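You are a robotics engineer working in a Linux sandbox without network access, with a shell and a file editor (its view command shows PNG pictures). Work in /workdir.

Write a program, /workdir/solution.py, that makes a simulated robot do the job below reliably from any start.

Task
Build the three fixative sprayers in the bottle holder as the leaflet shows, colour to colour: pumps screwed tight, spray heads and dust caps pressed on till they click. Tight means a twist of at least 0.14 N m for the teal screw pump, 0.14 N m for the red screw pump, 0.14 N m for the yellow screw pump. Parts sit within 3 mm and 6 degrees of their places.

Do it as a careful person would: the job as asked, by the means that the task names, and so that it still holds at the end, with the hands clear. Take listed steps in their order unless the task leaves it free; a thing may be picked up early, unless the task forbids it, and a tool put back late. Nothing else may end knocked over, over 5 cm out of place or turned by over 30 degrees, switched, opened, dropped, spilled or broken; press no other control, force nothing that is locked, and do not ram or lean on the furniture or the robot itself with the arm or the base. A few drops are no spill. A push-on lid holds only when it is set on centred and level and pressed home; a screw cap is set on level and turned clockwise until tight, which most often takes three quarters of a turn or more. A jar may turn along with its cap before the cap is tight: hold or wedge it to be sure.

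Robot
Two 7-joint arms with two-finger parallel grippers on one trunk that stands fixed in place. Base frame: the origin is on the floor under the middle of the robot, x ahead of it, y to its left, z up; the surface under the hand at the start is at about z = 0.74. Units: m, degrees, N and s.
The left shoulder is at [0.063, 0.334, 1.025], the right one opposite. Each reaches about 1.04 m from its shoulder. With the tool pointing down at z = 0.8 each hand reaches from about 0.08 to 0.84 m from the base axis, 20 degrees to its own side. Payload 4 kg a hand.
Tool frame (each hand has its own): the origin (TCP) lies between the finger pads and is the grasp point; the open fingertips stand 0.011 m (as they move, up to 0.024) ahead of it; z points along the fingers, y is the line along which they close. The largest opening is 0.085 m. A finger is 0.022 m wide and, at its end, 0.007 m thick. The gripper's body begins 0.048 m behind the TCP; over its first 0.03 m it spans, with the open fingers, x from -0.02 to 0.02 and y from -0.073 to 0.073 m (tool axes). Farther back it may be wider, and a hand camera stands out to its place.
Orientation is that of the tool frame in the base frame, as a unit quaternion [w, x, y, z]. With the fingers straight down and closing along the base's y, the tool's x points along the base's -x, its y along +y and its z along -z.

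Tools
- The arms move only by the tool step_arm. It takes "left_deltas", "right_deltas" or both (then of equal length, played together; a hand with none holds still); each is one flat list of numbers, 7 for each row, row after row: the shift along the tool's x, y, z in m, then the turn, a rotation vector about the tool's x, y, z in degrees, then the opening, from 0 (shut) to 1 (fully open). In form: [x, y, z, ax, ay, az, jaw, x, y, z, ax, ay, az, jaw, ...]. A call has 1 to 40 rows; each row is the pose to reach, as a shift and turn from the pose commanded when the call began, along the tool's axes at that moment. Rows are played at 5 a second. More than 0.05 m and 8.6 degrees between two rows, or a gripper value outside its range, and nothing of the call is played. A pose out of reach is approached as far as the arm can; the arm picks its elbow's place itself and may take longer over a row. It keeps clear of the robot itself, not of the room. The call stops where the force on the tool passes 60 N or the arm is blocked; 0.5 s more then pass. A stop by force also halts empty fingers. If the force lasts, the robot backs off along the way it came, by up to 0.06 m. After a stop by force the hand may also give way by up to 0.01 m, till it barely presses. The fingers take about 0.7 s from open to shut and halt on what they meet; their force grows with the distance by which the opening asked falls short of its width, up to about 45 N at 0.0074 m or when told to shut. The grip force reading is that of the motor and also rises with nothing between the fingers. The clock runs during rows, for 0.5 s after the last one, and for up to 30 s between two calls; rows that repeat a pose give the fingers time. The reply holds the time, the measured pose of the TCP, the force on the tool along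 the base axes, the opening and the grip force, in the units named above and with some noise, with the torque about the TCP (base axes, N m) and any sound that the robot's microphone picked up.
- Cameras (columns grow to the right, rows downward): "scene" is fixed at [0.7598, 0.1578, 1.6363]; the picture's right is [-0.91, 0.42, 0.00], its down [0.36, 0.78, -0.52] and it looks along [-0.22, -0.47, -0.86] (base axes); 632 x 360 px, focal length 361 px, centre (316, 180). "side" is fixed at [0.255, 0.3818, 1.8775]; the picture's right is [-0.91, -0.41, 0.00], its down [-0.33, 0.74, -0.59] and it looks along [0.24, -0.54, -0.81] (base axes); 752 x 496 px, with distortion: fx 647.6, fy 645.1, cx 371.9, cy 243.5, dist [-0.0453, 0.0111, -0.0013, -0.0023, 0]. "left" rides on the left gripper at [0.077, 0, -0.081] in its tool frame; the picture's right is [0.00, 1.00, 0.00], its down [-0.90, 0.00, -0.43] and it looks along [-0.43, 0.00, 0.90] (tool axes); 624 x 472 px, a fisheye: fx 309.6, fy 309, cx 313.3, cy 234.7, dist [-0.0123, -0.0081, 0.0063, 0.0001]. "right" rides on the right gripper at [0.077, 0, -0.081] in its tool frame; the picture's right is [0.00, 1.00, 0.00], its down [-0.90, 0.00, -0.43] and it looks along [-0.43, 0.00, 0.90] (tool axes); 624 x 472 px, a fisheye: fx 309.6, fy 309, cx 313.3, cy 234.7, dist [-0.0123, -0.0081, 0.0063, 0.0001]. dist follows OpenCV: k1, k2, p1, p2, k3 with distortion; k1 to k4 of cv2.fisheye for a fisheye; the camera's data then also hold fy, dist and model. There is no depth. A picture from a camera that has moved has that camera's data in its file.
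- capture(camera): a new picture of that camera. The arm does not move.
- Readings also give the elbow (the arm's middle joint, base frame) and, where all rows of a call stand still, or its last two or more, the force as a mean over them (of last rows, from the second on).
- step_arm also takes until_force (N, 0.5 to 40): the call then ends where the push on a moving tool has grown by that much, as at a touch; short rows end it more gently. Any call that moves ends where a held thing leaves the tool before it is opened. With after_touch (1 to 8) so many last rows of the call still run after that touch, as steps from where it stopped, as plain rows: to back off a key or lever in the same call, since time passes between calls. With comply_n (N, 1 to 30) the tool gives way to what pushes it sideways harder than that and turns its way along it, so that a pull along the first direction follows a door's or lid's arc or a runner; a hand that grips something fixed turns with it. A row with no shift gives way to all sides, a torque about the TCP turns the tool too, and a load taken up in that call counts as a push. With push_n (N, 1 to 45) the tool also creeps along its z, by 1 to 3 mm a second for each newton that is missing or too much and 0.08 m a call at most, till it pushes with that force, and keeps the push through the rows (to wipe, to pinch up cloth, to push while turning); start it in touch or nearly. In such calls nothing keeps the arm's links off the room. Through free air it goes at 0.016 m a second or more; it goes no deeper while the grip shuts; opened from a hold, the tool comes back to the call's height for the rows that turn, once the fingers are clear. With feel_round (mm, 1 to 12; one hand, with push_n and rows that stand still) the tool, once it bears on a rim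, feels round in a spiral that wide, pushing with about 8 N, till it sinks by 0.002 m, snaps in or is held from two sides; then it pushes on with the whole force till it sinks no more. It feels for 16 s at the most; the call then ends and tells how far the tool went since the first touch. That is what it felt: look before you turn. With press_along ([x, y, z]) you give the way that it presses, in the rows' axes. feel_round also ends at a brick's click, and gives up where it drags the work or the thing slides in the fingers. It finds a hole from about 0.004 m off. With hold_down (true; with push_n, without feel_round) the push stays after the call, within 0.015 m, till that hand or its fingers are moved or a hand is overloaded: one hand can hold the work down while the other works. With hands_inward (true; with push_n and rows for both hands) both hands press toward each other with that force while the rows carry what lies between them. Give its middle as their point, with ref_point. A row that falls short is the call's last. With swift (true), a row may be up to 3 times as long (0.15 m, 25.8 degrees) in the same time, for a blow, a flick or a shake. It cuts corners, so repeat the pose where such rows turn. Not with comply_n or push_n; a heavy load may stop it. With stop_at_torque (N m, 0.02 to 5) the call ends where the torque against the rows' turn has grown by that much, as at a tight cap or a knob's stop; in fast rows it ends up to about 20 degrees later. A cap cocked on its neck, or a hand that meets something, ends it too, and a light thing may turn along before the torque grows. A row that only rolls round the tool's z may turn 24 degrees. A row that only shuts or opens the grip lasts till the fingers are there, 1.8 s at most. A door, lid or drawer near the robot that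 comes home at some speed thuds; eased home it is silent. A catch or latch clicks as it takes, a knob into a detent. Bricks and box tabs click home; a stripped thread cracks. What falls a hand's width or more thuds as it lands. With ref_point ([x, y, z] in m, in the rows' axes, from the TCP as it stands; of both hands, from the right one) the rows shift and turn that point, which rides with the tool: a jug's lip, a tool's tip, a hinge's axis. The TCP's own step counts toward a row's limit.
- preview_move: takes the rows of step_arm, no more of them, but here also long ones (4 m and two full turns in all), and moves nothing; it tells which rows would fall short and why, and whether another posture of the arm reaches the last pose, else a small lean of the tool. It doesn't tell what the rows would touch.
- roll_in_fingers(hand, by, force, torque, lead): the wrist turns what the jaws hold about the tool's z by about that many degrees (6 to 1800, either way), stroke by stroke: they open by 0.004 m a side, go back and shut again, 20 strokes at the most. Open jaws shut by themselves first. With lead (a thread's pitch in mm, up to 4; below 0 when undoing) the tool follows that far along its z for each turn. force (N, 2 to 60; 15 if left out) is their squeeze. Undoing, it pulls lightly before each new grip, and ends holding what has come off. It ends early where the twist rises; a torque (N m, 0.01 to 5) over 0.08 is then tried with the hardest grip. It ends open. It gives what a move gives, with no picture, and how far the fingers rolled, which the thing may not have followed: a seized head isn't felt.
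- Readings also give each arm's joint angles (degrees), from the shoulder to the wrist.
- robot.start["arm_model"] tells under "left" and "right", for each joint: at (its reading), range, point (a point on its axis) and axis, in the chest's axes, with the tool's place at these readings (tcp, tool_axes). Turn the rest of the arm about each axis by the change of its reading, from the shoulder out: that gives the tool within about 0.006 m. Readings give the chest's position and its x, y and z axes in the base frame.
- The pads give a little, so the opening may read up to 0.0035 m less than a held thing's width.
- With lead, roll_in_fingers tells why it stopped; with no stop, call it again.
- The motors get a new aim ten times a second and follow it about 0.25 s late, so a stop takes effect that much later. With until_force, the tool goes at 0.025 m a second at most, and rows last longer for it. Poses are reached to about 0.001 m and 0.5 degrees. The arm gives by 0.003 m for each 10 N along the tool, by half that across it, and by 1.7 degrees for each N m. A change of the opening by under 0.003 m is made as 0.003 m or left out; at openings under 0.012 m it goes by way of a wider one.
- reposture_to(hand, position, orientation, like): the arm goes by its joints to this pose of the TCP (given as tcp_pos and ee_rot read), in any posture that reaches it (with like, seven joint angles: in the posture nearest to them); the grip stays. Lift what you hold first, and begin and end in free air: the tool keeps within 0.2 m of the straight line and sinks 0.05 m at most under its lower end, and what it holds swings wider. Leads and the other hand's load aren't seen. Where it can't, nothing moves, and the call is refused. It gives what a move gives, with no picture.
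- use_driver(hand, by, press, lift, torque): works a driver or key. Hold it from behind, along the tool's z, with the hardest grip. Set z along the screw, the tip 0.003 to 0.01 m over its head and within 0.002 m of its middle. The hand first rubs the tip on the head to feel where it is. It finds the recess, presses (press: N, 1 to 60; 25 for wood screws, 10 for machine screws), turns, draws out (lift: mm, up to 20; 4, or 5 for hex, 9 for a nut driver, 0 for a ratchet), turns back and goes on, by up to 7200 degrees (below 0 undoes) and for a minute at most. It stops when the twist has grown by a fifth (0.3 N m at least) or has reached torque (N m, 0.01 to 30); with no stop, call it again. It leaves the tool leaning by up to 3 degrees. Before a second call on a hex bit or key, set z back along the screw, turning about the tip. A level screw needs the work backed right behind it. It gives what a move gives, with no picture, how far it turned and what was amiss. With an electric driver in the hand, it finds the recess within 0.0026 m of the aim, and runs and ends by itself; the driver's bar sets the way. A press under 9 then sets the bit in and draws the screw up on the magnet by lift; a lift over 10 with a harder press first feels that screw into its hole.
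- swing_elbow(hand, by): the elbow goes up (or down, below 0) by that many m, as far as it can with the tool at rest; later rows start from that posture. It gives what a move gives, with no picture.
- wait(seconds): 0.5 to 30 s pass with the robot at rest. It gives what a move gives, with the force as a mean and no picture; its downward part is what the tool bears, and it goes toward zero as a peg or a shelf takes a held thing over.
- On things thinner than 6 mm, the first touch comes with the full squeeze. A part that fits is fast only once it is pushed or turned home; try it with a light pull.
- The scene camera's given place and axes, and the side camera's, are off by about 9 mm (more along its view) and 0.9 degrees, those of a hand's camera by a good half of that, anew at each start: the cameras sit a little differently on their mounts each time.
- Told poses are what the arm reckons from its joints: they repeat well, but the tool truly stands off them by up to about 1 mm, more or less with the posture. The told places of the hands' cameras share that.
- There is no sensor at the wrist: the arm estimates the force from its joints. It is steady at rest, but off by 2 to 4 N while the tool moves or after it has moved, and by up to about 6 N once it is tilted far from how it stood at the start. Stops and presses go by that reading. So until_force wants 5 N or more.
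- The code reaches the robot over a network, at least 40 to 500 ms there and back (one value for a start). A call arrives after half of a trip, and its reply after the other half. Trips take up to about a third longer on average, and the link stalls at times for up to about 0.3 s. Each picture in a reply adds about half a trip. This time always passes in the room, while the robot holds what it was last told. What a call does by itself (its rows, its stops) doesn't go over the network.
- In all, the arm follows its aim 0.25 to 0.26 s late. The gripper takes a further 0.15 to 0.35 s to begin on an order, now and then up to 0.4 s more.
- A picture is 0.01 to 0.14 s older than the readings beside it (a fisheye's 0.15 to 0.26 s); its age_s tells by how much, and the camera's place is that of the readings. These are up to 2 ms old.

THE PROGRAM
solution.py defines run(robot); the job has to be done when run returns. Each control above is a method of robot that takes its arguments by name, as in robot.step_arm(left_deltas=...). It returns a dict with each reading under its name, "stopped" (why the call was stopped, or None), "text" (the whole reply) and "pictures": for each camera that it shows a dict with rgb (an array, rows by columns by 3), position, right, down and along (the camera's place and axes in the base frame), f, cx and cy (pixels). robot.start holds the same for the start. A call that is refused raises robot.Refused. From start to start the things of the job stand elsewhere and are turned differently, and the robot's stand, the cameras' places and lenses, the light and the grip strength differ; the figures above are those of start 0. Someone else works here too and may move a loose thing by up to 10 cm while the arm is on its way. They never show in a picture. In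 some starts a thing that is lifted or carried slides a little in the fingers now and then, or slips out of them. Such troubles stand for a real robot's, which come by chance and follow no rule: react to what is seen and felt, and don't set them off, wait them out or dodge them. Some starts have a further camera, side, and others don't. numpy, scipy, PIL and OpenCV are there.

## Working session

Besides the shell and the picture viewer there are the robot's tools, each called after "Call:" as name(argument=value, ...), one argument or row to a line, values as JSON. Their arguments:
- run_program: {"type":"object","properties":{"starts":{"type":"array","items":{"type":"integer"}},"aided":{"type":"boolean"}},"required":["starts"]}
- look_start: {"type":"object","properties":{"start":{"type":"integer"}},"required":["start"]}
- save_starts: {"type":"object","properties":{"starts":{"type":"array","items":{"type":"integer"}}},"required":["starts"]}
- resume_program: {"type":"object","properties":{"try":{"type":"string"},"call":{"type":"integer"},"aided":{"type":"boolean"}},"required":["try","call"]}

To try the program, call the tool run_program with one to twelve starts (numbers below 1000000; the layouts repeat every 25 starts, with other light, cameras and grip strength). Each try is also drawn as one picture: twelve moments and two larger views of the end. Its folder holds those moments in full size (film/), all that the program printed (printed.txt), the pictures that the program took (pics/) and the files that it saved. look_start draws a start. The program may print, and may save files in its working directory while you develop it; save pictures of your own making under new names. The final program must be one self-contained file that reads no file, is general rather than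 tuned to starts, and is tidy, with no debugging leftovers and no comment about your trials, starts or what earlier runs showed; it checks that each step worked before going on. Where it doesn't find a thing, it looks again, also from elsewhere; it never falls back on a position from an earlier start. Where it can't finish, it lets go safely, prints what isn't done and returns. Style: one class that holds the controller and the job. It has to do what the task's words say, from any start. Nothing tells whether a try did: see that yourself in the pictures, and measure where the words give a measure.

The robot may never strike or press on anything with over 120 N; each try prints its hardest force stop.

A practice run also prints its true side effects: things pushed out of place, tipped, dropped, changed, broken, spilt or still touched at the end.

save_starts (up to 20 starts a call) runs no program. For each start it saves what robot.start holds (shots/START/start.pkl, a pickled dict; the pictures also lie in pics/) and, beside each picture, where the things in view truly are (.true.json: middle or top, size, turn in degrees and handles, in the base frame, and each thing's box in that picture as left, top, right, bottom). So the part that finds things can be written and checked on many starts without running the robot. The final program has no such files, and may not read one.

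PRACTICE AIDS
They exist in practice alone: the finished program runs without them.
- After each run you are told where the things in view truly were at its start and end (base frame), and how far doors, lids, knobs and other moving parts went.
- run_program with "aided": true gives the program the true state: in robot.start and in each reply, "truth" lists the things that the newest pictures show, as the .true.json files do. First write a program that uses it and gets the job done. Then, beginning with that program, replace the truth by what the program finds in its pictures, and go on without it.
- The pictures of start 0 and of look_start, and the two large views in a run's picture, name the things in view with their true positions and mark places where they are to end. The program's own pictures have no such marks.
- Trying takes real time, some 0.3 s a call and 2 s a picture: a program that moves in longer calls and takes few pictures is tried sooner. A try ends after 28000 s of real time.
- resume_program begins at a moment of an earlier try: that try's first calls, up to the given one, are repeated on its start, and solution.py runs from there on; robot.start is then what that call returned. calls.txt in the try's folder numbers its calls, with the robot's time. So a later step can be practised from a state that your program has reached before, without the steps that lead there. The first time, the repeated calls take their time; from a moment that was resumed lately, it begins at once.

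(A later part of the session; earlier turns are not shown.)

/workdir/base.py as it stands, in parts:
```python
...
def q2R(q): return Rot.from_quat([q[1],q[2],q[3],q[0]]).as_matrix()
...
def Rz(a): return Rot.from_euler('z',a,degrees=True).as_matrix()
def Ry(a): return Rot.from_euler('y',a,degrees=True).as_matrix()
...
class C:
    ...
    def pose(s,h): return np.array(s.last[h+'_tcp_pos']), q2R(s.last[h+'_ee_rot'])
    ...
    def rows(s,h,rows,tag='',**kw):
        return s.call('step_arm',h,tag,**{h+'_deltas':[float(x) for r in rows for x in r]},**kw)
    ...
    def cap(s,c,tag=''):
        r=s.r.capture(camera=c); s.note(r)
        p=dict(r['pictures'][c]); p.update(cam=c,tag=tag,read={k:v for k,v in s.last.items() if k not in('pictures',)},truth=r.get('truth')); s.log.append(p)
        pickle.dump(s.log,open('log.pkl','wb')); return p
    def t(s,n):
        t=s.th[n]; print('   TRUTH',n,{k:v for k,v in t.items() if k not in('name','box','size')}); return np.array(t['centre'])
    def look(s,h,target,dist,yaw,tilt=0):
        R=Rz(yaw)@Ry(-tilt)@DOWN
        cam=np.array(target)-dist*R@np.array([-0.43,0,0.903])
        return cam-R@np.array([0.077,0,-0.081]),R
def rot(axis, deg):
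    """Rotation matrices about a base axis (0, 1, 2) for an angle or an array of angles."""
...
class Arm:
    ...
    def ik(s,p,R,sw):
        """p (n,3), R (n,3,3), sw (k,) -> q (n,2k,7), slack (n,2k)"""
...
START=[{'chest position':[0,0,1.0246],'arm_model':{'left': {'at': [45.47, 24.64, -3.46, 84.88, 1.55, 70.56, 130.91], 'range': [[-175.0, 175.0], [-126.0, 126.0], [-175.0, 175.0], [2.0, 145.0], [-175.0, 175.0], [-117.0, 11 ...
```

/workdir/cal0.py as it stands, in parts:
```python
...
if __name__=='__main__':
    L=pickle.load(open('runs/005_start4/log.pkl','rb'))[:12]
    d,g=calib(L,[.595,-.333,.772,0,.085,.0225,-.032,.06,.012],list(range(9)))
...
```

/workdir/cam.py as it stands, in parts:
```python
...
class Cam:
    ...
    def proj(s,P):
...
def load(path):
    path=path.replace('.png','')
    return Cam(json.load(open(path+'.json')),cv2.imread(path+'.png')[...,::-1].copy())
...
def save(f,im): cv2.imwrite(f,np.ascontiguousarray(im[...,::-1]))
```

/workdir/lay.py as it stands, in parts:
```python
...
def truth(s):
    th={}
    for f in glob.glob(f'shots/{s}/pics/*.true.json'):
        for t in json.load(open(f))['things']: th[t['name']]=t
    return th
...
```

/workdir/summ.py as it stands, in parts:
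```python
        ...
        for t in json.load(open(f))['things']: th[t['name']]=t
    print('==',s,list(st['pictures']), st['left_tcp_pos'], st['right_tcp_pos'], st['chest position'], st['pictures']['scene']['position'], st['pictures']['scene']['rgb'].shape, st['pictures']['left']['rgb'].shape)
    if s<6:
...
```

View /workdir/m1.png

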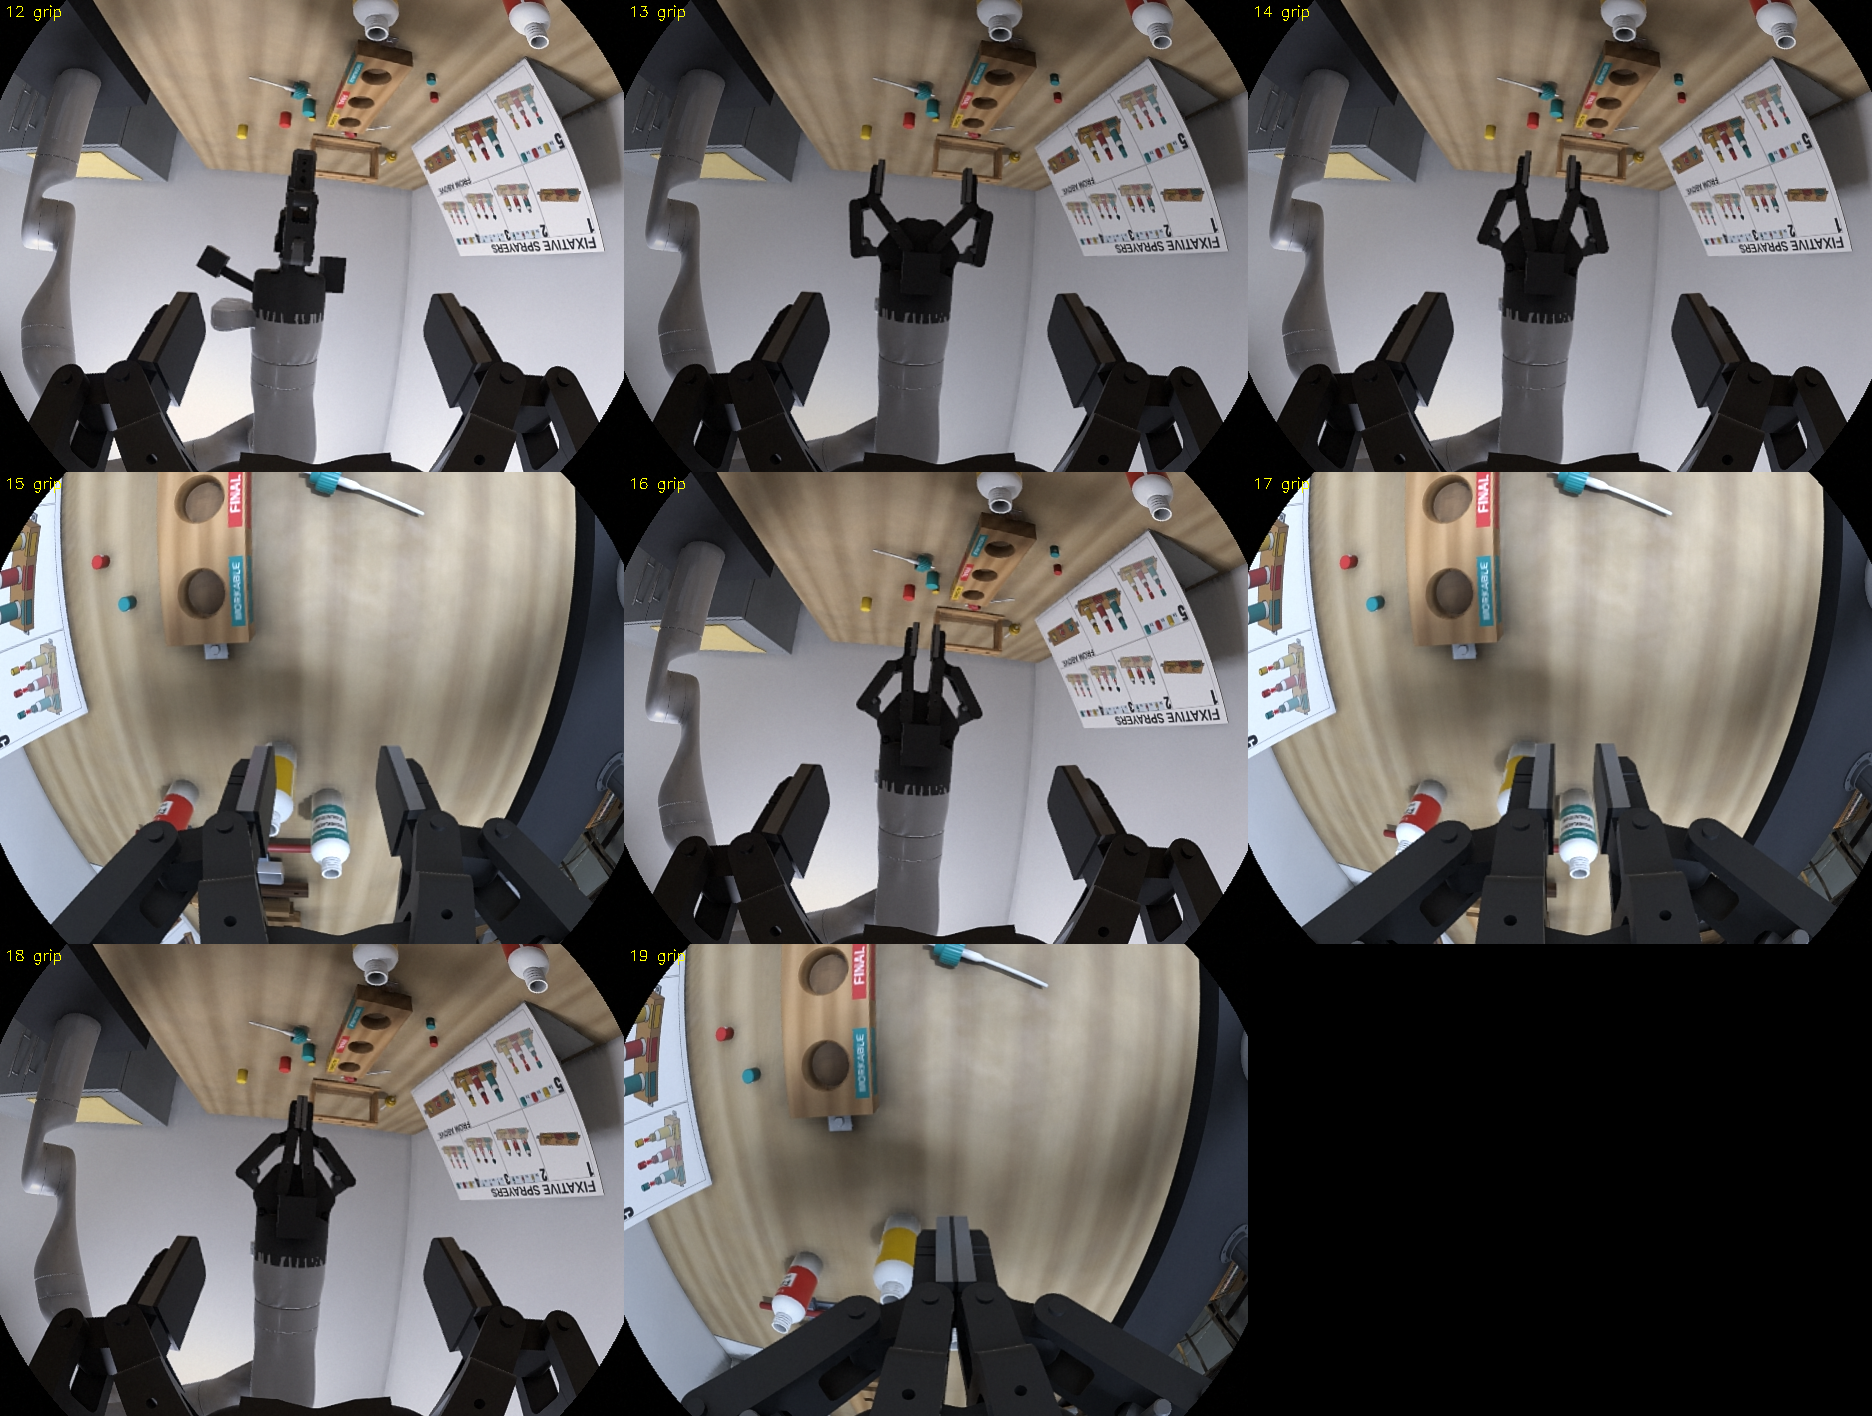

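```bash
cd /workdir; cat > t1.py <<'E'
import pickle,numpy as np,cv2
from cam import *
from base import q2R
L=pickle.load(open('runs/005_start4/log.pkl','rb'))
ims=[]
for i,ax in ((12,0),(13,1),(14,1),(16,1)):
    p=L[i]; c=Cam(p); t=np.array(p['read']['right_tcp_pos']); R=q2R(p['read']['right_ee_rot'])
    print(i,p['read']['right_width'],(c.p-t)@R)
    res=0.00035
    a=np.arange(-0.11,0.11,res)[None,:]; z=np.arange(-0.26,0.04,res)[:,None]
    P=t+a[...,None]*R[:,ax]+z[...,None]*R[:,2]
    uv=c.proj(P).astype(np.float32); im=cv2.remap(c.rgb,uv[...,0],uv[...,1],cv2.INTER_CUBIC)
    im=(255*(im/255.)**0.55).astype(np.uint8); o=im.copy()
    for k in range(-10,11,2):
        x=int((k*0.01+0.11)/res); cv2.line(o,(x,0),(x,2000),(255,0,0),1); cv2.putText(im,str(k*10),(x+1,12),0,.4,(0,0,255),1); cv2.putText(o,str(k*10),(x+1,12),0,.4,(0,0,255),1)
    for k in range(-24,4,2):
        y=int((k*0.01+0.26)/res); cv2.line(o,(0,y),(2000,y),(255,0,0),1); cv2.putText(im,str(k*10),(1,y-2),0,.4,(0,0,255),1);cv2.putText(o,str(k*10),(1,y-2),0,.4,(0,0,255),1)
    ims.append(cv2.addWeighted(im,.6,o,.4,0))
save('m1.png',np.vstack([np.hstack(ims[:2]),np.hstack(ims[2:])]))
E
python t1.py
```

```text
12 0.0853 [ 0.0190778   0.32407407 -0.08676806]
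13 0.0853 [-0.32381751  0.02135158 -0.0868669 ]
14 0.0403 [-0.32381751  0.02135158 -0.0868669 ]
16 0.0151 [-0.32391751  0.02135172 -0.08686661]
```

View /workdir/m1.png

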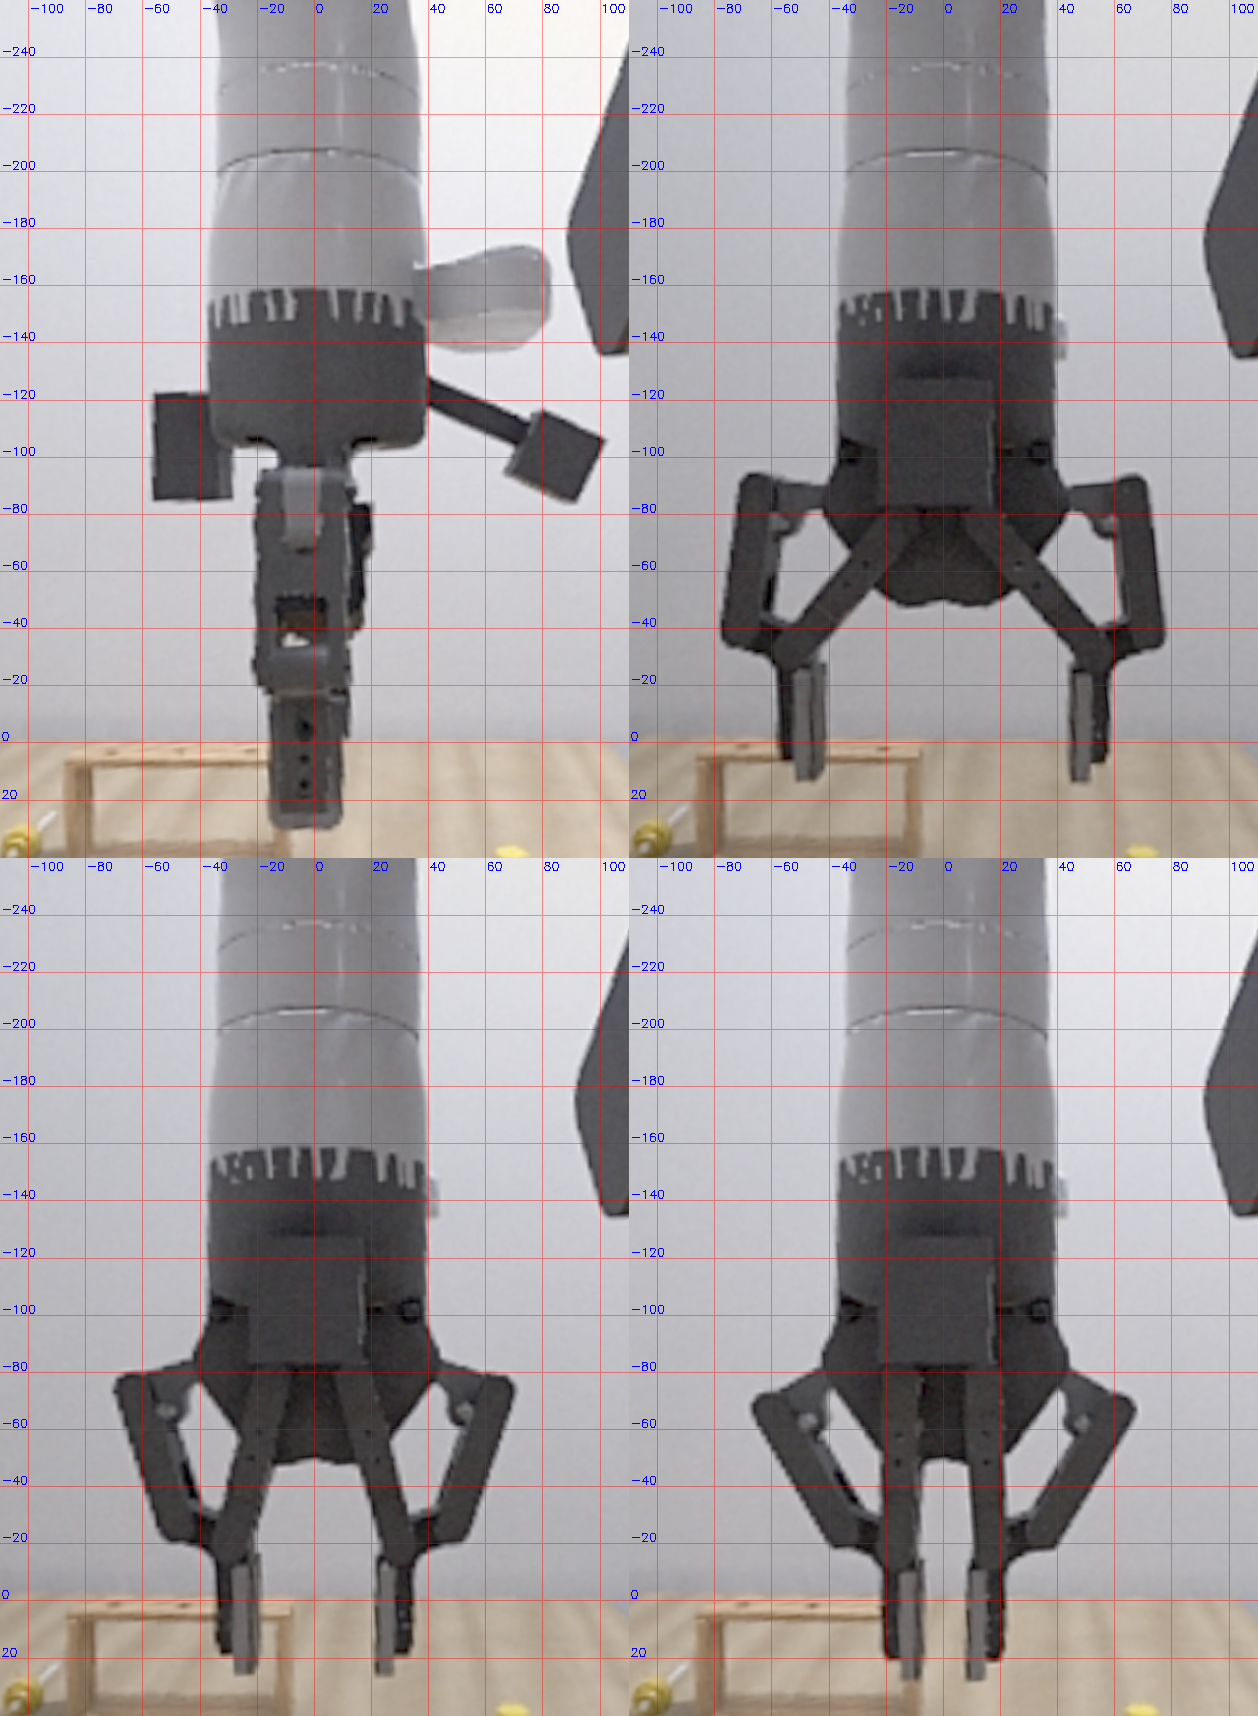

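```bash
cd /workdir; cat > t1.py <<'E'
from lay import *
names=set()
for s in range(25):
    th=truth(s); names|=set(th)
    parts={n:t for n,t in th.items() if any(w in n for w in('screw','bottle','cap','head'))}
    st=th.get('red hand rest stick'); lf=th.get('sprayer leaflet')
    small=[t['centre'] for n,t in parts.items() if 'bottle' not in n]; bot=[t['centre'] for n,t in parts.items() if 'bottle' in n]
    print(s,'stick',st and st['centre'],'leaf',lf and lf['centre'],'small ymax',max(c[1] for c in small),'bot ymax',max(c[1] for c in bot),'foot',min(t['foot_top_z'][0] for t in parts.values()))
print(names)
th=truth(4)
for n in th:
    if 'red ' in n and 'rest' not in n or 'yellow' in n: continue
    print(n,{k:v for k,v in th[n].items() if k not in('box','name')})
E
python t1.py; ls runs/017_start4 runs/017_start4/pics | head -20; cat runs/017_start4/pics/$(ls runs/017_start4/pics | grep -v true | grep json | tail -1)
```

```text
0 stick [0.684, 0.121, 0.758] leaf None small ymax 0.07 bot ymax -0.058 foot 0.731
1 stick [0.634, 0.071, 0.758] leaf None small ymax -0.212 bot ymax -0.165 foot 0.731
2 stick [0.634, 0.121, 0.758] leaf None small ymax -0.061 bot ymax 0.039 foot 0.733
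3 stick [0.634, 0.071, 0.758] leaf None small ymax -0.074 bot ymax -0.006 foot 0.733
4 stick [0.634, 0.071, 0.758] leaf None small ymax -0.254 bot ymax -0.008 foot 0.733
5 stick [0.634, 0.121, 0.758] leaf None small ymax 0.051 bot ymax -0.013 foot 0.733
6 stick [0.684, 0.121, 0.758] leaf None small ymax -0.117 bot ymax 0.036 foot 0.733
7 stick [0.684, 0.121, 0.758] leaf None small ymax -0.182 bot ymax -0.027 foot 0.733
8 stick [0.634, 0.071, 0.758] leaf None small ymax -0.226 bot ymax -0.092 foot 0.733
9 stick None leaf None small ymax -0.072 bot ymax 0.012 foot 0.733
10 stick [0.634, 0.021, 0.758] leaf None small ymax -0.022 bot ymax -0.16 foot 0.733
11 stick [0.684, 0.121, 0.758] leaf None small ymax -0.037 bot ymax 0.017 foot 0.733
12 stick [0.634, 0.121, 0.758] leaf None small ymax -0.111 bot ymax 0.038 foot 0.733
13 stick [0.684, 0.071, 0.758] leaf None small ymax -0.019 bot ymax -0.179 foot 0.733
14 stick [0.634, 0.121, 0.758] leaf [0.87, -0.385, 0.873] small ymax -0.094 bot ymax -0.077 foot 0.733
15 stick [0.634, 0.071, 0.758] leaf None small ymax -0.103 bot ymax 0.007 foot 0.733
16 stick [0.634, 0.071, 0.758] leaf None small ymax -0.114 bot ymax -0.112 foot 0.731
17 stick [0.684, 0.121, 0.758] leaf None small ymax 0.056 bot ymax -0.338 foot 0.733
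18 stick [0.634, 0.071, 0.758] leaf None small ymax -0.067 bot ymax -0.026 foot 0.733
19 stick [0.634, 0.121, 0.758] leaf None small ymax -0.22 bot ymax -0.002 foot 0.731
20 stick [0.684, 0.121, 0.758] leaf None small ymax -0.001 bot ymax -0.071 foot 0.73
21 stick None leaf None small ymax -0.031 bot ymax -0.01 foot 0.731
22 stick None leaf None small ymax -0.087 bot ymax -0.051 foot 0.733
23 stick [0.634, 0.121, 0.758] leaf None small ymax 0.026 bot ymax -0.105 foot 0.733
24 stick [0.634, 0.121, 0.758] leaf None small ymax 0.039 bot ymax -0.007 foot 0.726
{'ledge rail', 'dust trough', 'grey batten rest', 'easel base', 'red screw pump', 'teal dust cap', 'yellow dust cap', 'red dust cap', 'red hand rest stick', 'sprayer leaflet', 'yellow spray head', 'small yellow bottle', 'top rail', 'small red bottle', 'small teal bottle', 'teal spray head', 'yellow screw pump', 'red spray head', 'teal screw pump', 'pump stand'}
small teal bottle {'centre': [0.487, -0.008, 0.796], 'size': [0.04, 0.04, 0.112], 'yaw': 8.0, 'tilt': 0, 'foot_top_z': [0.74, 0.852]}
teal screw pump {'centre': [0.461, -0.346, 0.753], 'size': [0.029, 0.029, 0.112], 'yaw': -116.0, 'tilt': 88, 'foot_top_z': [0.733, 0.773]}
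teal spray head {'centre': [0.691, -0.254, 0.748], 'size': [0.015, 0.015, 0.016], 'yaw': -159.0, 'tilt': 0, 'foot_top_z': [0.74, 0.756]}
teal dust cap {'centre': [0.517, -0.413, 0.754], 'size': [0.025, 0.025, 0.029], 'yaw': 53.0, 'tilt': 0, 'foot_top_z': [0.74, 0.769]}
red hand rest stick {'centre': [0.634, 0.071, 0.758], 'size': [0.28, 0.012, 0.012], 'yaw': 0.0, 'tilt': 13, 'foot_top_z': [0.751, 0.765]}
pump stand {'centre': [0.63, -0.608, 0.786], 'size': [0.17, 0.08, 0.092], 'yaw': 0.0, 'tilt': 0, 'foot_top_z': [0.74, 0.832]}
dust trough {'centre': [0.634, 0.128, 0.763], 'size': [0.17, 0.032, 0.022], 'yaw': 0.0, 'tilt': 0, 'foot_top_z': [0.752, 0.774]}
grey batten rest {'centre': [0.635, 0.16, 0.749], 'size': [0.21, 0.128, 0.018], 'yaw': -90.0, 'tilt': 0, 'foot_top_z': [0.74, 0.758]}
runs/017_start4:
calls.txt
film
film.png
log.pkl
pics
printed.txt
solution.py

runs/017_start4/pics:
226_right.json
226_right.png
229_right.json
229_right.png
231_right.json
231_right.png
233_right.json
233_right.png
235_right.json
235_right.png
{"position": [0.6746, -0.255, 1.074], "right": [-0.0024, -1.0, -0.0019], "down": [-0.9034, 0.0014, 0.4288], "along": [-0.4287, 0.0028, -0.9034], "f": 309.6, "cx": 313.3, "cy": 234.7, "fy": 309.0, "dist": [-0.0123, -0.0081, 0.0063, 0.0001], "model": "fisheye", "age_s": 0.198}
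```

```bash
cd /workdir; mkdir -p src; cat > src/a_head.py <<'E'
"""Builds the three fixative sprayers in the bottle holder, colour to colour."""
from types import SimpleNamespace

import cv2
import numpy as np
from scipy import ndimage
from scipy.optimize import least_squares
from scipy.spatial.transform import Rotation

UP = np.array([0.0, 0.0, 1.0])
DOWN = np.diag([-1.0, 1.0, -1.0])
FULL_OPENING = 0.085


def unit(vector):
    vector = np.asarray(vector, float)
    return vector / (np.linalg.norm(vector, axis=-1, keepdims=True) + 1e-12)


def about(axis, degrees):
    """Rotation matrices about a coordinate axis (0, 1, 2), for one angle or an array of them."""
    angle = np.radians(np.asarray(degrees, float))
    matrix = np.zeros(angle.shape + (3, 3))
    i, j = (axis + 1) % 3, (axis + 2) % 3
    matrix[..., axis, axis] = 1
    matrix[..., i, i] = matrix[..., j, j] = np.cos(angle)
    matrix[..., j, i] = np.sin(angle)
    matrix[..., i, j] = -np.sin(angle)
    return matrix


def angle_between(a, b):
    return np.degrees(np.arccos(np.clip(np.sum(unit(a) * unit(b), axis=-1), -1, 1)))


def frame_along(axis):
    """A right-handed frame (columns) whose third axis is the given one."""
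    first = unit(np.cross(UP if abs(axis[2]) < 0.9 else [0.0, 1.0, 0.0], axis))
    return np.column_stack([first, np.cross(axis, first), axis])


E
cat > t_collect.py <<'E'
exec(open('base.py').read()) if False else None
E
cp base.py solution.py; cat >> solution.py <<'E'
def split(R):
    sw=unit(np.cross([0,0,-1.],R[:,2]))*np.arccos(np.clip(-R[2,2],-1,1))
    t=Rot.from_rotvec(-sw).as_matrix()@R@DOWN
    return sw,np.degrees(np.arctan2(t[1,0],t[0,0]))
def go(c,h,p1,R1):
    arm=Arm(START[0],h); p0,R0=c.pose(h); s0,y0=split(R0); s1,y1=split(R1); d=(y1-y0+180)%360-180; opts=[]
    for dy in (d,d-360*np.sign(d)):
        n=int(max(np.linalg.norm(p1-p0)/0.04,np.hypot(dy,np.degrees(np.linalg.norm(s1-s0)))/7.5))+1; t=np.arange(1,n+1)/n
        P=p0+t[:,None]*(p1-p0); R=Rot.from_rotvec(s0+t[:,None]*(s1-s0)).as_matrix()@rot(2,y0+t*dy)@DOWN
        q,sl=arm.ik(P,R,np.array([-20,0,20.])); opts.append((min(sl[:,:3].min(0).max(),8)-abs(dy)*0.001,P,R))
    _,P,R=max(opts,key=lambda o:o[0]); P=np.vstack([P,P[-1:]]); R=np.concatenate([R,R[-1:]])
    while len(P):
        p,R0=c.pose(h); n=min(len(P),21)
        c.rows(h,np.c_[(P[:n]-p)@R0,Rot.from_matrix(R0.T@R[:n]).as_rotvec(degrees=True),np.ones(n)]); P=P[n:]; R=R[n:]
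def run(robot):
    c=C(robot); h='right'
    p,R=c.pose('left'); az=np.degrees(np.arctan2(p[1]-0.33,p[0]-0.06))
    go(c,'left',np.array([0.40,0.36,1.07]),Rz(5-az)@R)
    for (x,y,z,yaw,tilt) in [(0.58,-0.60,1.02,90,0),(0.58,-0.35,1.02,90,0),(0.58,-0.10,1.02,90,0),(0.60,-0.05,1.02,180,-15),(0.60,-0.33,1.02,180,0),(0.60,-0.60,1.02,180,-15),(0.58,-0.55,1.02,270,0),(0.58,-0.28,1.02,270,0),(0.56,-0.02,1.02,270,0)]:
        go(c,h,np.array([x,y,z]),Rz(yaw)@Ry(-tilt)@DOWN); c.cap(h,'survey')
    for yaw,tilt in ((270,20),(180,-25),(90,20),(90,-35)):
        p,R=c.look(h,(0.62,-0.32,0.77),0.30,yaw,tilt); go(c,h,p,R); c.cap(h,'cal')
    print('-'*1500)
E
python - <<'E'
exec(open('/workdir/solution.py').read())
arm=Arm(START[0],'right')
for (x,y,z,yaw,tilt) in [(0.58,-0.60,1.02,90,0),(0.58,-0.35,1.02,90,0),(0.58,-0.10,1.02,90,0),(0.60,-0.05,1.02,180,-15),(0.60,-0.33,1.02,180,0),(0.60,-0.60,1.02,180,-15),(0.58,-0.55,1.02,270,0),(0.58,-0.28,1.02,270,0),(0.56,-0.02,1.02,270,0)]:
    R=Rz(yaw)@Ry(-tilt)@DOWN; q,sl=arm.ik(np.array([[x,y,z]]),R[None],np.array([0.])); print(R[:,2].round(2),q[0,0].round(),sl[0,0].round())
for yaw,tilt in ((270,20),(180,-25),(90,20),(90,-35)):
    p,R=C.look(None,'r',(0.62,-0.32,0.77),0.30,yaw,tilt); q,sl=arm.ik(np.array([p]),R[None],np.array([0.])); print(p.round(3),R[:,2].round(2),(R@[-.43,0,.903]).round(2),q[0,0].round(),sl[0,0].round())
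E
```

```text
[ 0.  0. -1.] [-27.  40.   0.  53.   0.  87. -63.] 30.0
[ 0.  0. -1.] [ -2.  30.   0.  71.   0.  79. -88.] 38.0
[ 0.  0. -1.] [  24.   37.    0.   58.    0.   85. -114.] 32.0
[ 0.26 -0.   -0.97] [ 31.  33.   0.  68.   8.  67. -34.] 50.0
[ 0.  0. -1.] [ 0. 33.  0. 66.  0. 81.  0.] 36.0
[ 0.26 -0.   -0.97] [-30.  32.   0.  69.  -8.  66.  33.] 51.0
[ 0.  0. -1.] [-23.  37.   0.  59.   0.  84. 113.] 33.0
[ 0.  0. -1.] [ 5. 30.  0. 70.  0. 79. 85.] 38.0
[ 0.  0. -1.] [32. 41.  0. 52.  0. 87. 58.] 30.0
[ 0.62  -0.206  0.931] [-0.   -0.34 -0.94] [-0.   -0.71 -0.7 ] [22. 46.  0. 61. 19. 81. 63.] 36.0
[ 0.587 -0.32   0.964] [ 0.42 -0.   -0.91] [-0.01  0.   -1.  ] [  1.  19.   0. 105.   1.  31.  -2.] 40.0
[ 0.62  -0.434  0.931] [ 0.    0.34 -0.94] [ 0.    0.71 -0.7 ] [-21.  45.   0.  63. -19.  80. -65.] 37.0
[ 0.62  -0.254  0.955] [-0.   -0.57 -0.82] [-0.   -0.17 -0.99] [  24.   48.    0.   59.   32.   89. -120.] 28.0
```

Call:
run_program(
  starts=[0,1,2,3,5,6,7,8,9,10,11,24],
  aided=true,
)

```text
start 0: the program ran to its end; ended at 47 s after 27 calls; force stops 0; side effects: none; picture: runs/018_start0/film.png
truly, at the start (base frame, m): small teal bottle middle [0.733, -0.167, 0.796], turned 60.0 degrees; small red bottle middle [0.72, -0.058, 0.796], turned 0.0 degrees; small yellow bottle middle [0.551, -0.26, 0.796], turned -91.0 degrees; teal screw pump middle [0.585, -0.201, 0.753], turned -3.0 degrees; teal spray head middle [0.598, 0.07, 0.748], turned -73.0 degrees; teal dust cap middle [0.578, -0.132, 0.754], turned -114.0 degrees; red screw pump middle [0.661, -0.477, 0.753], turned -100.0 degrees; red spray head middle [0.369, -0.151, 0.748], turned 92.0 degrees; red dust cap middle [0.504, -0.542, 0.754], turned 178.0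 degrees; yellow screw pump middle [0.555, -0.684, 0.753], turned 41.0 degrees; yellow spray head middle [0.73, -0.221, 0.748], turned -149.0 degrees; yellow dust cap middle [0.453, -0.301, 0.754], turned -2.0 degrees; red hand rest stick middle [0.684, 0.121, 0.758], turned 0.0 degrees; dust trough middle [0.684, 0.178, 0.763], turned 0.0 degrees; pump stand middle [0.682, -0.564, 0.786], turned 2.0 degrees; grey batten rest middle [0.685, 0.21, 0.749], turned -90.0 degrees
truly, at the end (base frame, m): small teal bottle middle [0.733, -0.167, 0.796], turned 60.0 degrees; small red bottle middle [0.72, -0.058, 0.796], turned 0.0 degrees; small yellow bottle middle [0.551, -0.26, 0.796], turned -91.0 degrees; teal screw pump middle [0.585, -0.201, 0.753], turned -3.0 degrees; teal spray head middle [0.598, 0.07, 0.748], turned -73.0 degrees; teal dust cap middle [0.578, -0.132, 0.754], turned -114.0 degrees; red screw pump middle [0.661, -0.477, 0.753], turned -100.0 degrees; red spray head middle [0.369, -0.151, 0.748], turned 92.0 degrees; red dust cap middle [0.504, -0.542, 0.754], turned 178.0 degrees; yellow screw pump middle [0.555, -0.684, 0.753], turned 41.0 degrees; yellow spray head middle [0.73, -0.221, 0.748], turned -149.0 degrees; yellow dust cap middle [0.453, -0.301, 0.754], turned -2.0 degrees; sprayer leaflet middle [0.907, -0.337, 0.873], turned -96.0 degrees; pump stand middle [0.682, -0.564, 0.786], turned 2.0 degrees; ledge rail middle [0.684, 0.295, 0.766], turned 0.0 degrees; red hand rest stick middle [0.684, 0.121, 0.758], turned 0.0 degrees
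 1.0199] F [0.7, -0.5, 0.1] T [0.02, 0.01, 0.14] w 0.0852 0.1 q [-43, 34, -23, 68, 7, 66, 23] None []
 r 27.2 [0.5803, -0.55, 1.0208] F [-0.1, -0.9, 1.2] T [0.15, -0.1, 0.05] w 0.0852 0.0 q [-40, 42, -40, 59, 25, 87, 97] None []
 r 30.1 [0.5793, -0.2792, 1.0207] F [-0.1, -0.6, 0.2] T [0.06, -0.04, 0.06] w 0.0852 0.0 q [-16, 36, -41, 69, 23, 83, 68] None []
 r 32.9 [0.56, -0.0199, 1.0194] F [1.1, -1.7, 0.4] T [0.31, 0.09, 0.1] w 0.0852 0.1 q [17, 45, -38, 51, 26, 90, 44] None []
 r 35.5 [0.6207, -0.2069, 0.9307] F [-1.0, 0.3, 0.6] T [-0.01, -0.31, 0.07] w 0.0852 0.1 q [9, 50, -30, 60, 39, 87, 52] None []
 r 39.6 [0.5862, -0.3195, 0.9641] F [2.1, -2.7, -0.2] T [0.5, 0.14, 0.12] w 0.0852 0.0 q [-14, 20, -20, 105, 17, 32, -16] None []
 r 43.6 [0.6212, -0.4333, 0.9295] F [-0.3, -1.6, 0.6] T [0.27, -0.12, 0.17] w 0.0852 0.0 q [-23, 46, -5, 62, -16, 79, -66] None []
 r 46.7 [0.6202, -0.2535, 0.9554] F [0.7, 0.1, 1.7] T [0.33, 0.06, 0.07] w 0.0852 0.1 q [31, 49, 15, 59, 22, 86, -114] None []
---------------------------------------------------------------------------------------------------------------------------------------------------------------------------------------------------------------------------------------------------------------------------------------------------------------------------------------------------------------------------------------------------------------------------------------------------------------------------------------------------------------------------------------------------------------------------------------------------------------------------------------------------------------------------------------------------------------------------------------------------------------------------------------------------------------------------------------------------------------------------------------------------------------------------------------------------------------------------------------------------------------------------------------------------------------------------------------------------------------------------------------------------------------------------------------------------------------------------------------------------------------------------------------------------------------------------------------------------------------------------------------------------------------------------------------------------------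---------------------------------------------------------------------------------------------------

start 1: the program ran to its end; ended at 46 s after 27 calls; force stops 0; side effects: none; picture: runs/018_start1/film.png
truly, at the start (base frame, m): small teal bottle middle [0.727, -0.351, 0.796], turned 66.0 degrees; small red bottle middle [0.71, -0.199, 0.796], turned 166.0 degrees; small yellow bottle middle [0.517, -0.165, 0.796], turned 6.0 degrees; teal screw pump middle [0.498, -0.416, 0.753], turned 135.0 degrees; teal spray head middle [0.486, -0.212, 0.748], turned 4.0 degrees; teal dust cap middle [0.777, -0.635, 0.754], turned 126.0 degrees; red screw pump middle [0.618, -0.521, 0.753], turned -120.0 degrees; red spray head middle [0.466, -0.322, 0.748], turned 36.0 degrees; red dust cap middle [0.713, -0.261, 0.754], turned -72.0 degrees; yellow screw pump middle [0.553, -0.701, 0.753], turned 111.0 degrees; yellow spray head middle [0.519, -0.308, 0.748], turned -80.0 degrees; yellow dust cap middle [0.699, -0.739, 0.754], turned -87.0 degrees; pump stand middle [0.544, -0.571, 0.786], turned 16.0 degrees; red hand rest stick middle [0.634, 0.071, 0.758], turned 0.0 degrees
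truly, at the end (base frame, m): small teal bottle middle [0.727, -0.351, 0.796], turned 66.0 degrees; small red bottle middle [0.71, -0.199, 0.796], turned 166.0 degrees; small yellow bottle middle [0.517, -0.165, 0.796], turned 6.0 degrees; teal screw pump middle [0.498, -0.416, 0.753], turned 135.0 degrees; teal spray head middle [0.486, -0.212, 0.748], turned 4.0 degrees; teal dust cap middle [0.777, -0.635, 0.754], turned 126.0 degrees; red screw pump middle [0.618, -0.521, 0.753], turned -120.0 degrees; red spray head middle [0.466, -0.322, 0.748], turned 36.0 degrees; red dust cap middle [0.713, -0.261, 0.754], turned -72.0 degrees; yellow screw pump middle [0.553, -0.701, 0.753], turned 111.0 degrees; yellow spray head middle [0.519, -0.308, 0.748], turned -80.0 degrees; yellow dust cap middle [0.699, -0.739, 0.754], turned -87.0 degrees; sprayer leaflet middle [0.883, -0.34, 0.873], turned -90.0 degrees; pump stand middle [0.544, -0.571, 0.786], turned 16.0 degrees; red hand rest stick middle [0.634, 0.071, 0.758], turned 0.0 degrees; easel base middle [0.609, 0.45, 0.755], turned -90.0 degrees
] F [-0.5, -0.6, 0.1] T [0.08, 0.09, -0.01] w 0.0853 0.1 q [-38, 33, -14, 69, 1, 65, 27] None []
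 r 25.7 [0.5797, -0.5499, 1.02] F [-1.6, -1.8, -1.2] T [0.35, -0.09, -0.27] w 0.0853 0.1 q [-36, 40, -30, 58, 19, 86, 101] None []
 r 28.5 [0.5805, -0.2794, 1.0196] F [-0.9, -3.0, -0.3] T [0.41, 0.04, -0.06] w 0.0853 0.0 q [-12, 34, -32, 69, 18, 82, 71] None []
 r 31.4 [0.56, -0.0198, 1.0205] F [-0.2, -1.9, -0.4] T [0.37, 0.05, -0.09] w 0.0853 0.1 q [20, 44, -30, 51, 20, 89, 47] None []
 r 34.0 [0.6196, -0.2072, 0.9302] F [-0.4, 0.0, 0.2] T [0.17, 0.08, 0.0] w 0.0853 0.1 q [12, 48, -22, 60, 34, 85, 55] None []
 r 38.0 [0.5867, -0.3191, 0.9652] F [-0.3, -1.1, 0.2] T [0.16, 0.12, -0.1] w 0.0853 0.1 q [-6, 19, -10, 105, 9, 30, -9] None []
 r 42.0 [0.62, -0.4341, 0.9298] F [-1.3, -0.9, 1.1] T [0.31, 0.02, -0.18] w 0.0853 0.1 q [-19, 46, 3, 63, -21, 80, -63] None []
 r 45.1 [0.6209, -0.2534, 0.9565] F [-0.8, -1.2, -1.9] T [0.11, 0.08, 0.18] w 0.0853 0.0 q [35, 49, 24, 60, 15, 85, -110] None []
----------------------------------------------------------------------------------------------------------------------------------------------------------------------------------------------------------------------------------------------------------------------------------------------------------------------------------------------------------------------------------------------------------------------------------------------------------------------------------------------------------------------------------------------------------------------------------------------------------------------------------------------------------------------------------------------------------------------------------------------------------------------------------------------------------------------------------------------------------------------------------------------------------------------------------------------------------------------------------------------------------------------------------------------------------------------------------------------------------------------------------------------------------------------------------------------------------------------------------------------------------------------------------------------------------------------------------------------------------------------------------------------------------------------------------------------------------------------------------------------------------------------------------------------------------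--

start 2: the program ran to its end; ended at 50 s after 27 calls; force stops 0; side effects: none; picture: runs/018_start2/film.png
truly, at the start (base frame, m): small teal bottle middle [0.5, -0.103, 0.796], turned 76.0 degrees; small red bottle middle [0.586, 0.039, 0.796], turned 88.0 degrees; small yellow bottle middle [0.606, -0.051, 0.796], turned 0.0 degrees; teal screw pump middle [0.716, -0.441, 0.753], turned 59.0 degrees; teal spray head middle [0.698, -0.187, 0.748], turned 89.0 degrees; teal dust cap middle [0.522, -0.637, 0.754], turned -15.0 degrees; red screw pump middle [0.568, -0.633, 0.753], turned 132.0 degrees; red spray head middle [0.669, -0.061, 0.748], turned 113.0 degrees; red dust cap middle [0.673, -0.257, 0.754], turned -13.0 degrees; yellow screw pump middle [0.663, -0.373, 0.753], turned -23.0 degrees; yellow spray head middle [0.721, -0.238, 0.748], turned -31.0 degrees; yellow dust cap middle [0.496, -0.179, 0.754], turned -75.0 degrees; pump stand middle [0.572, -0.579, 0.786], turned -16.0 degrees; red hand rest stick middle [0.634, 0.121, 0.758], turned 0.0 degrees; dust trough middle [0.634, 0.178, 0.763], turned 0.0 degrees
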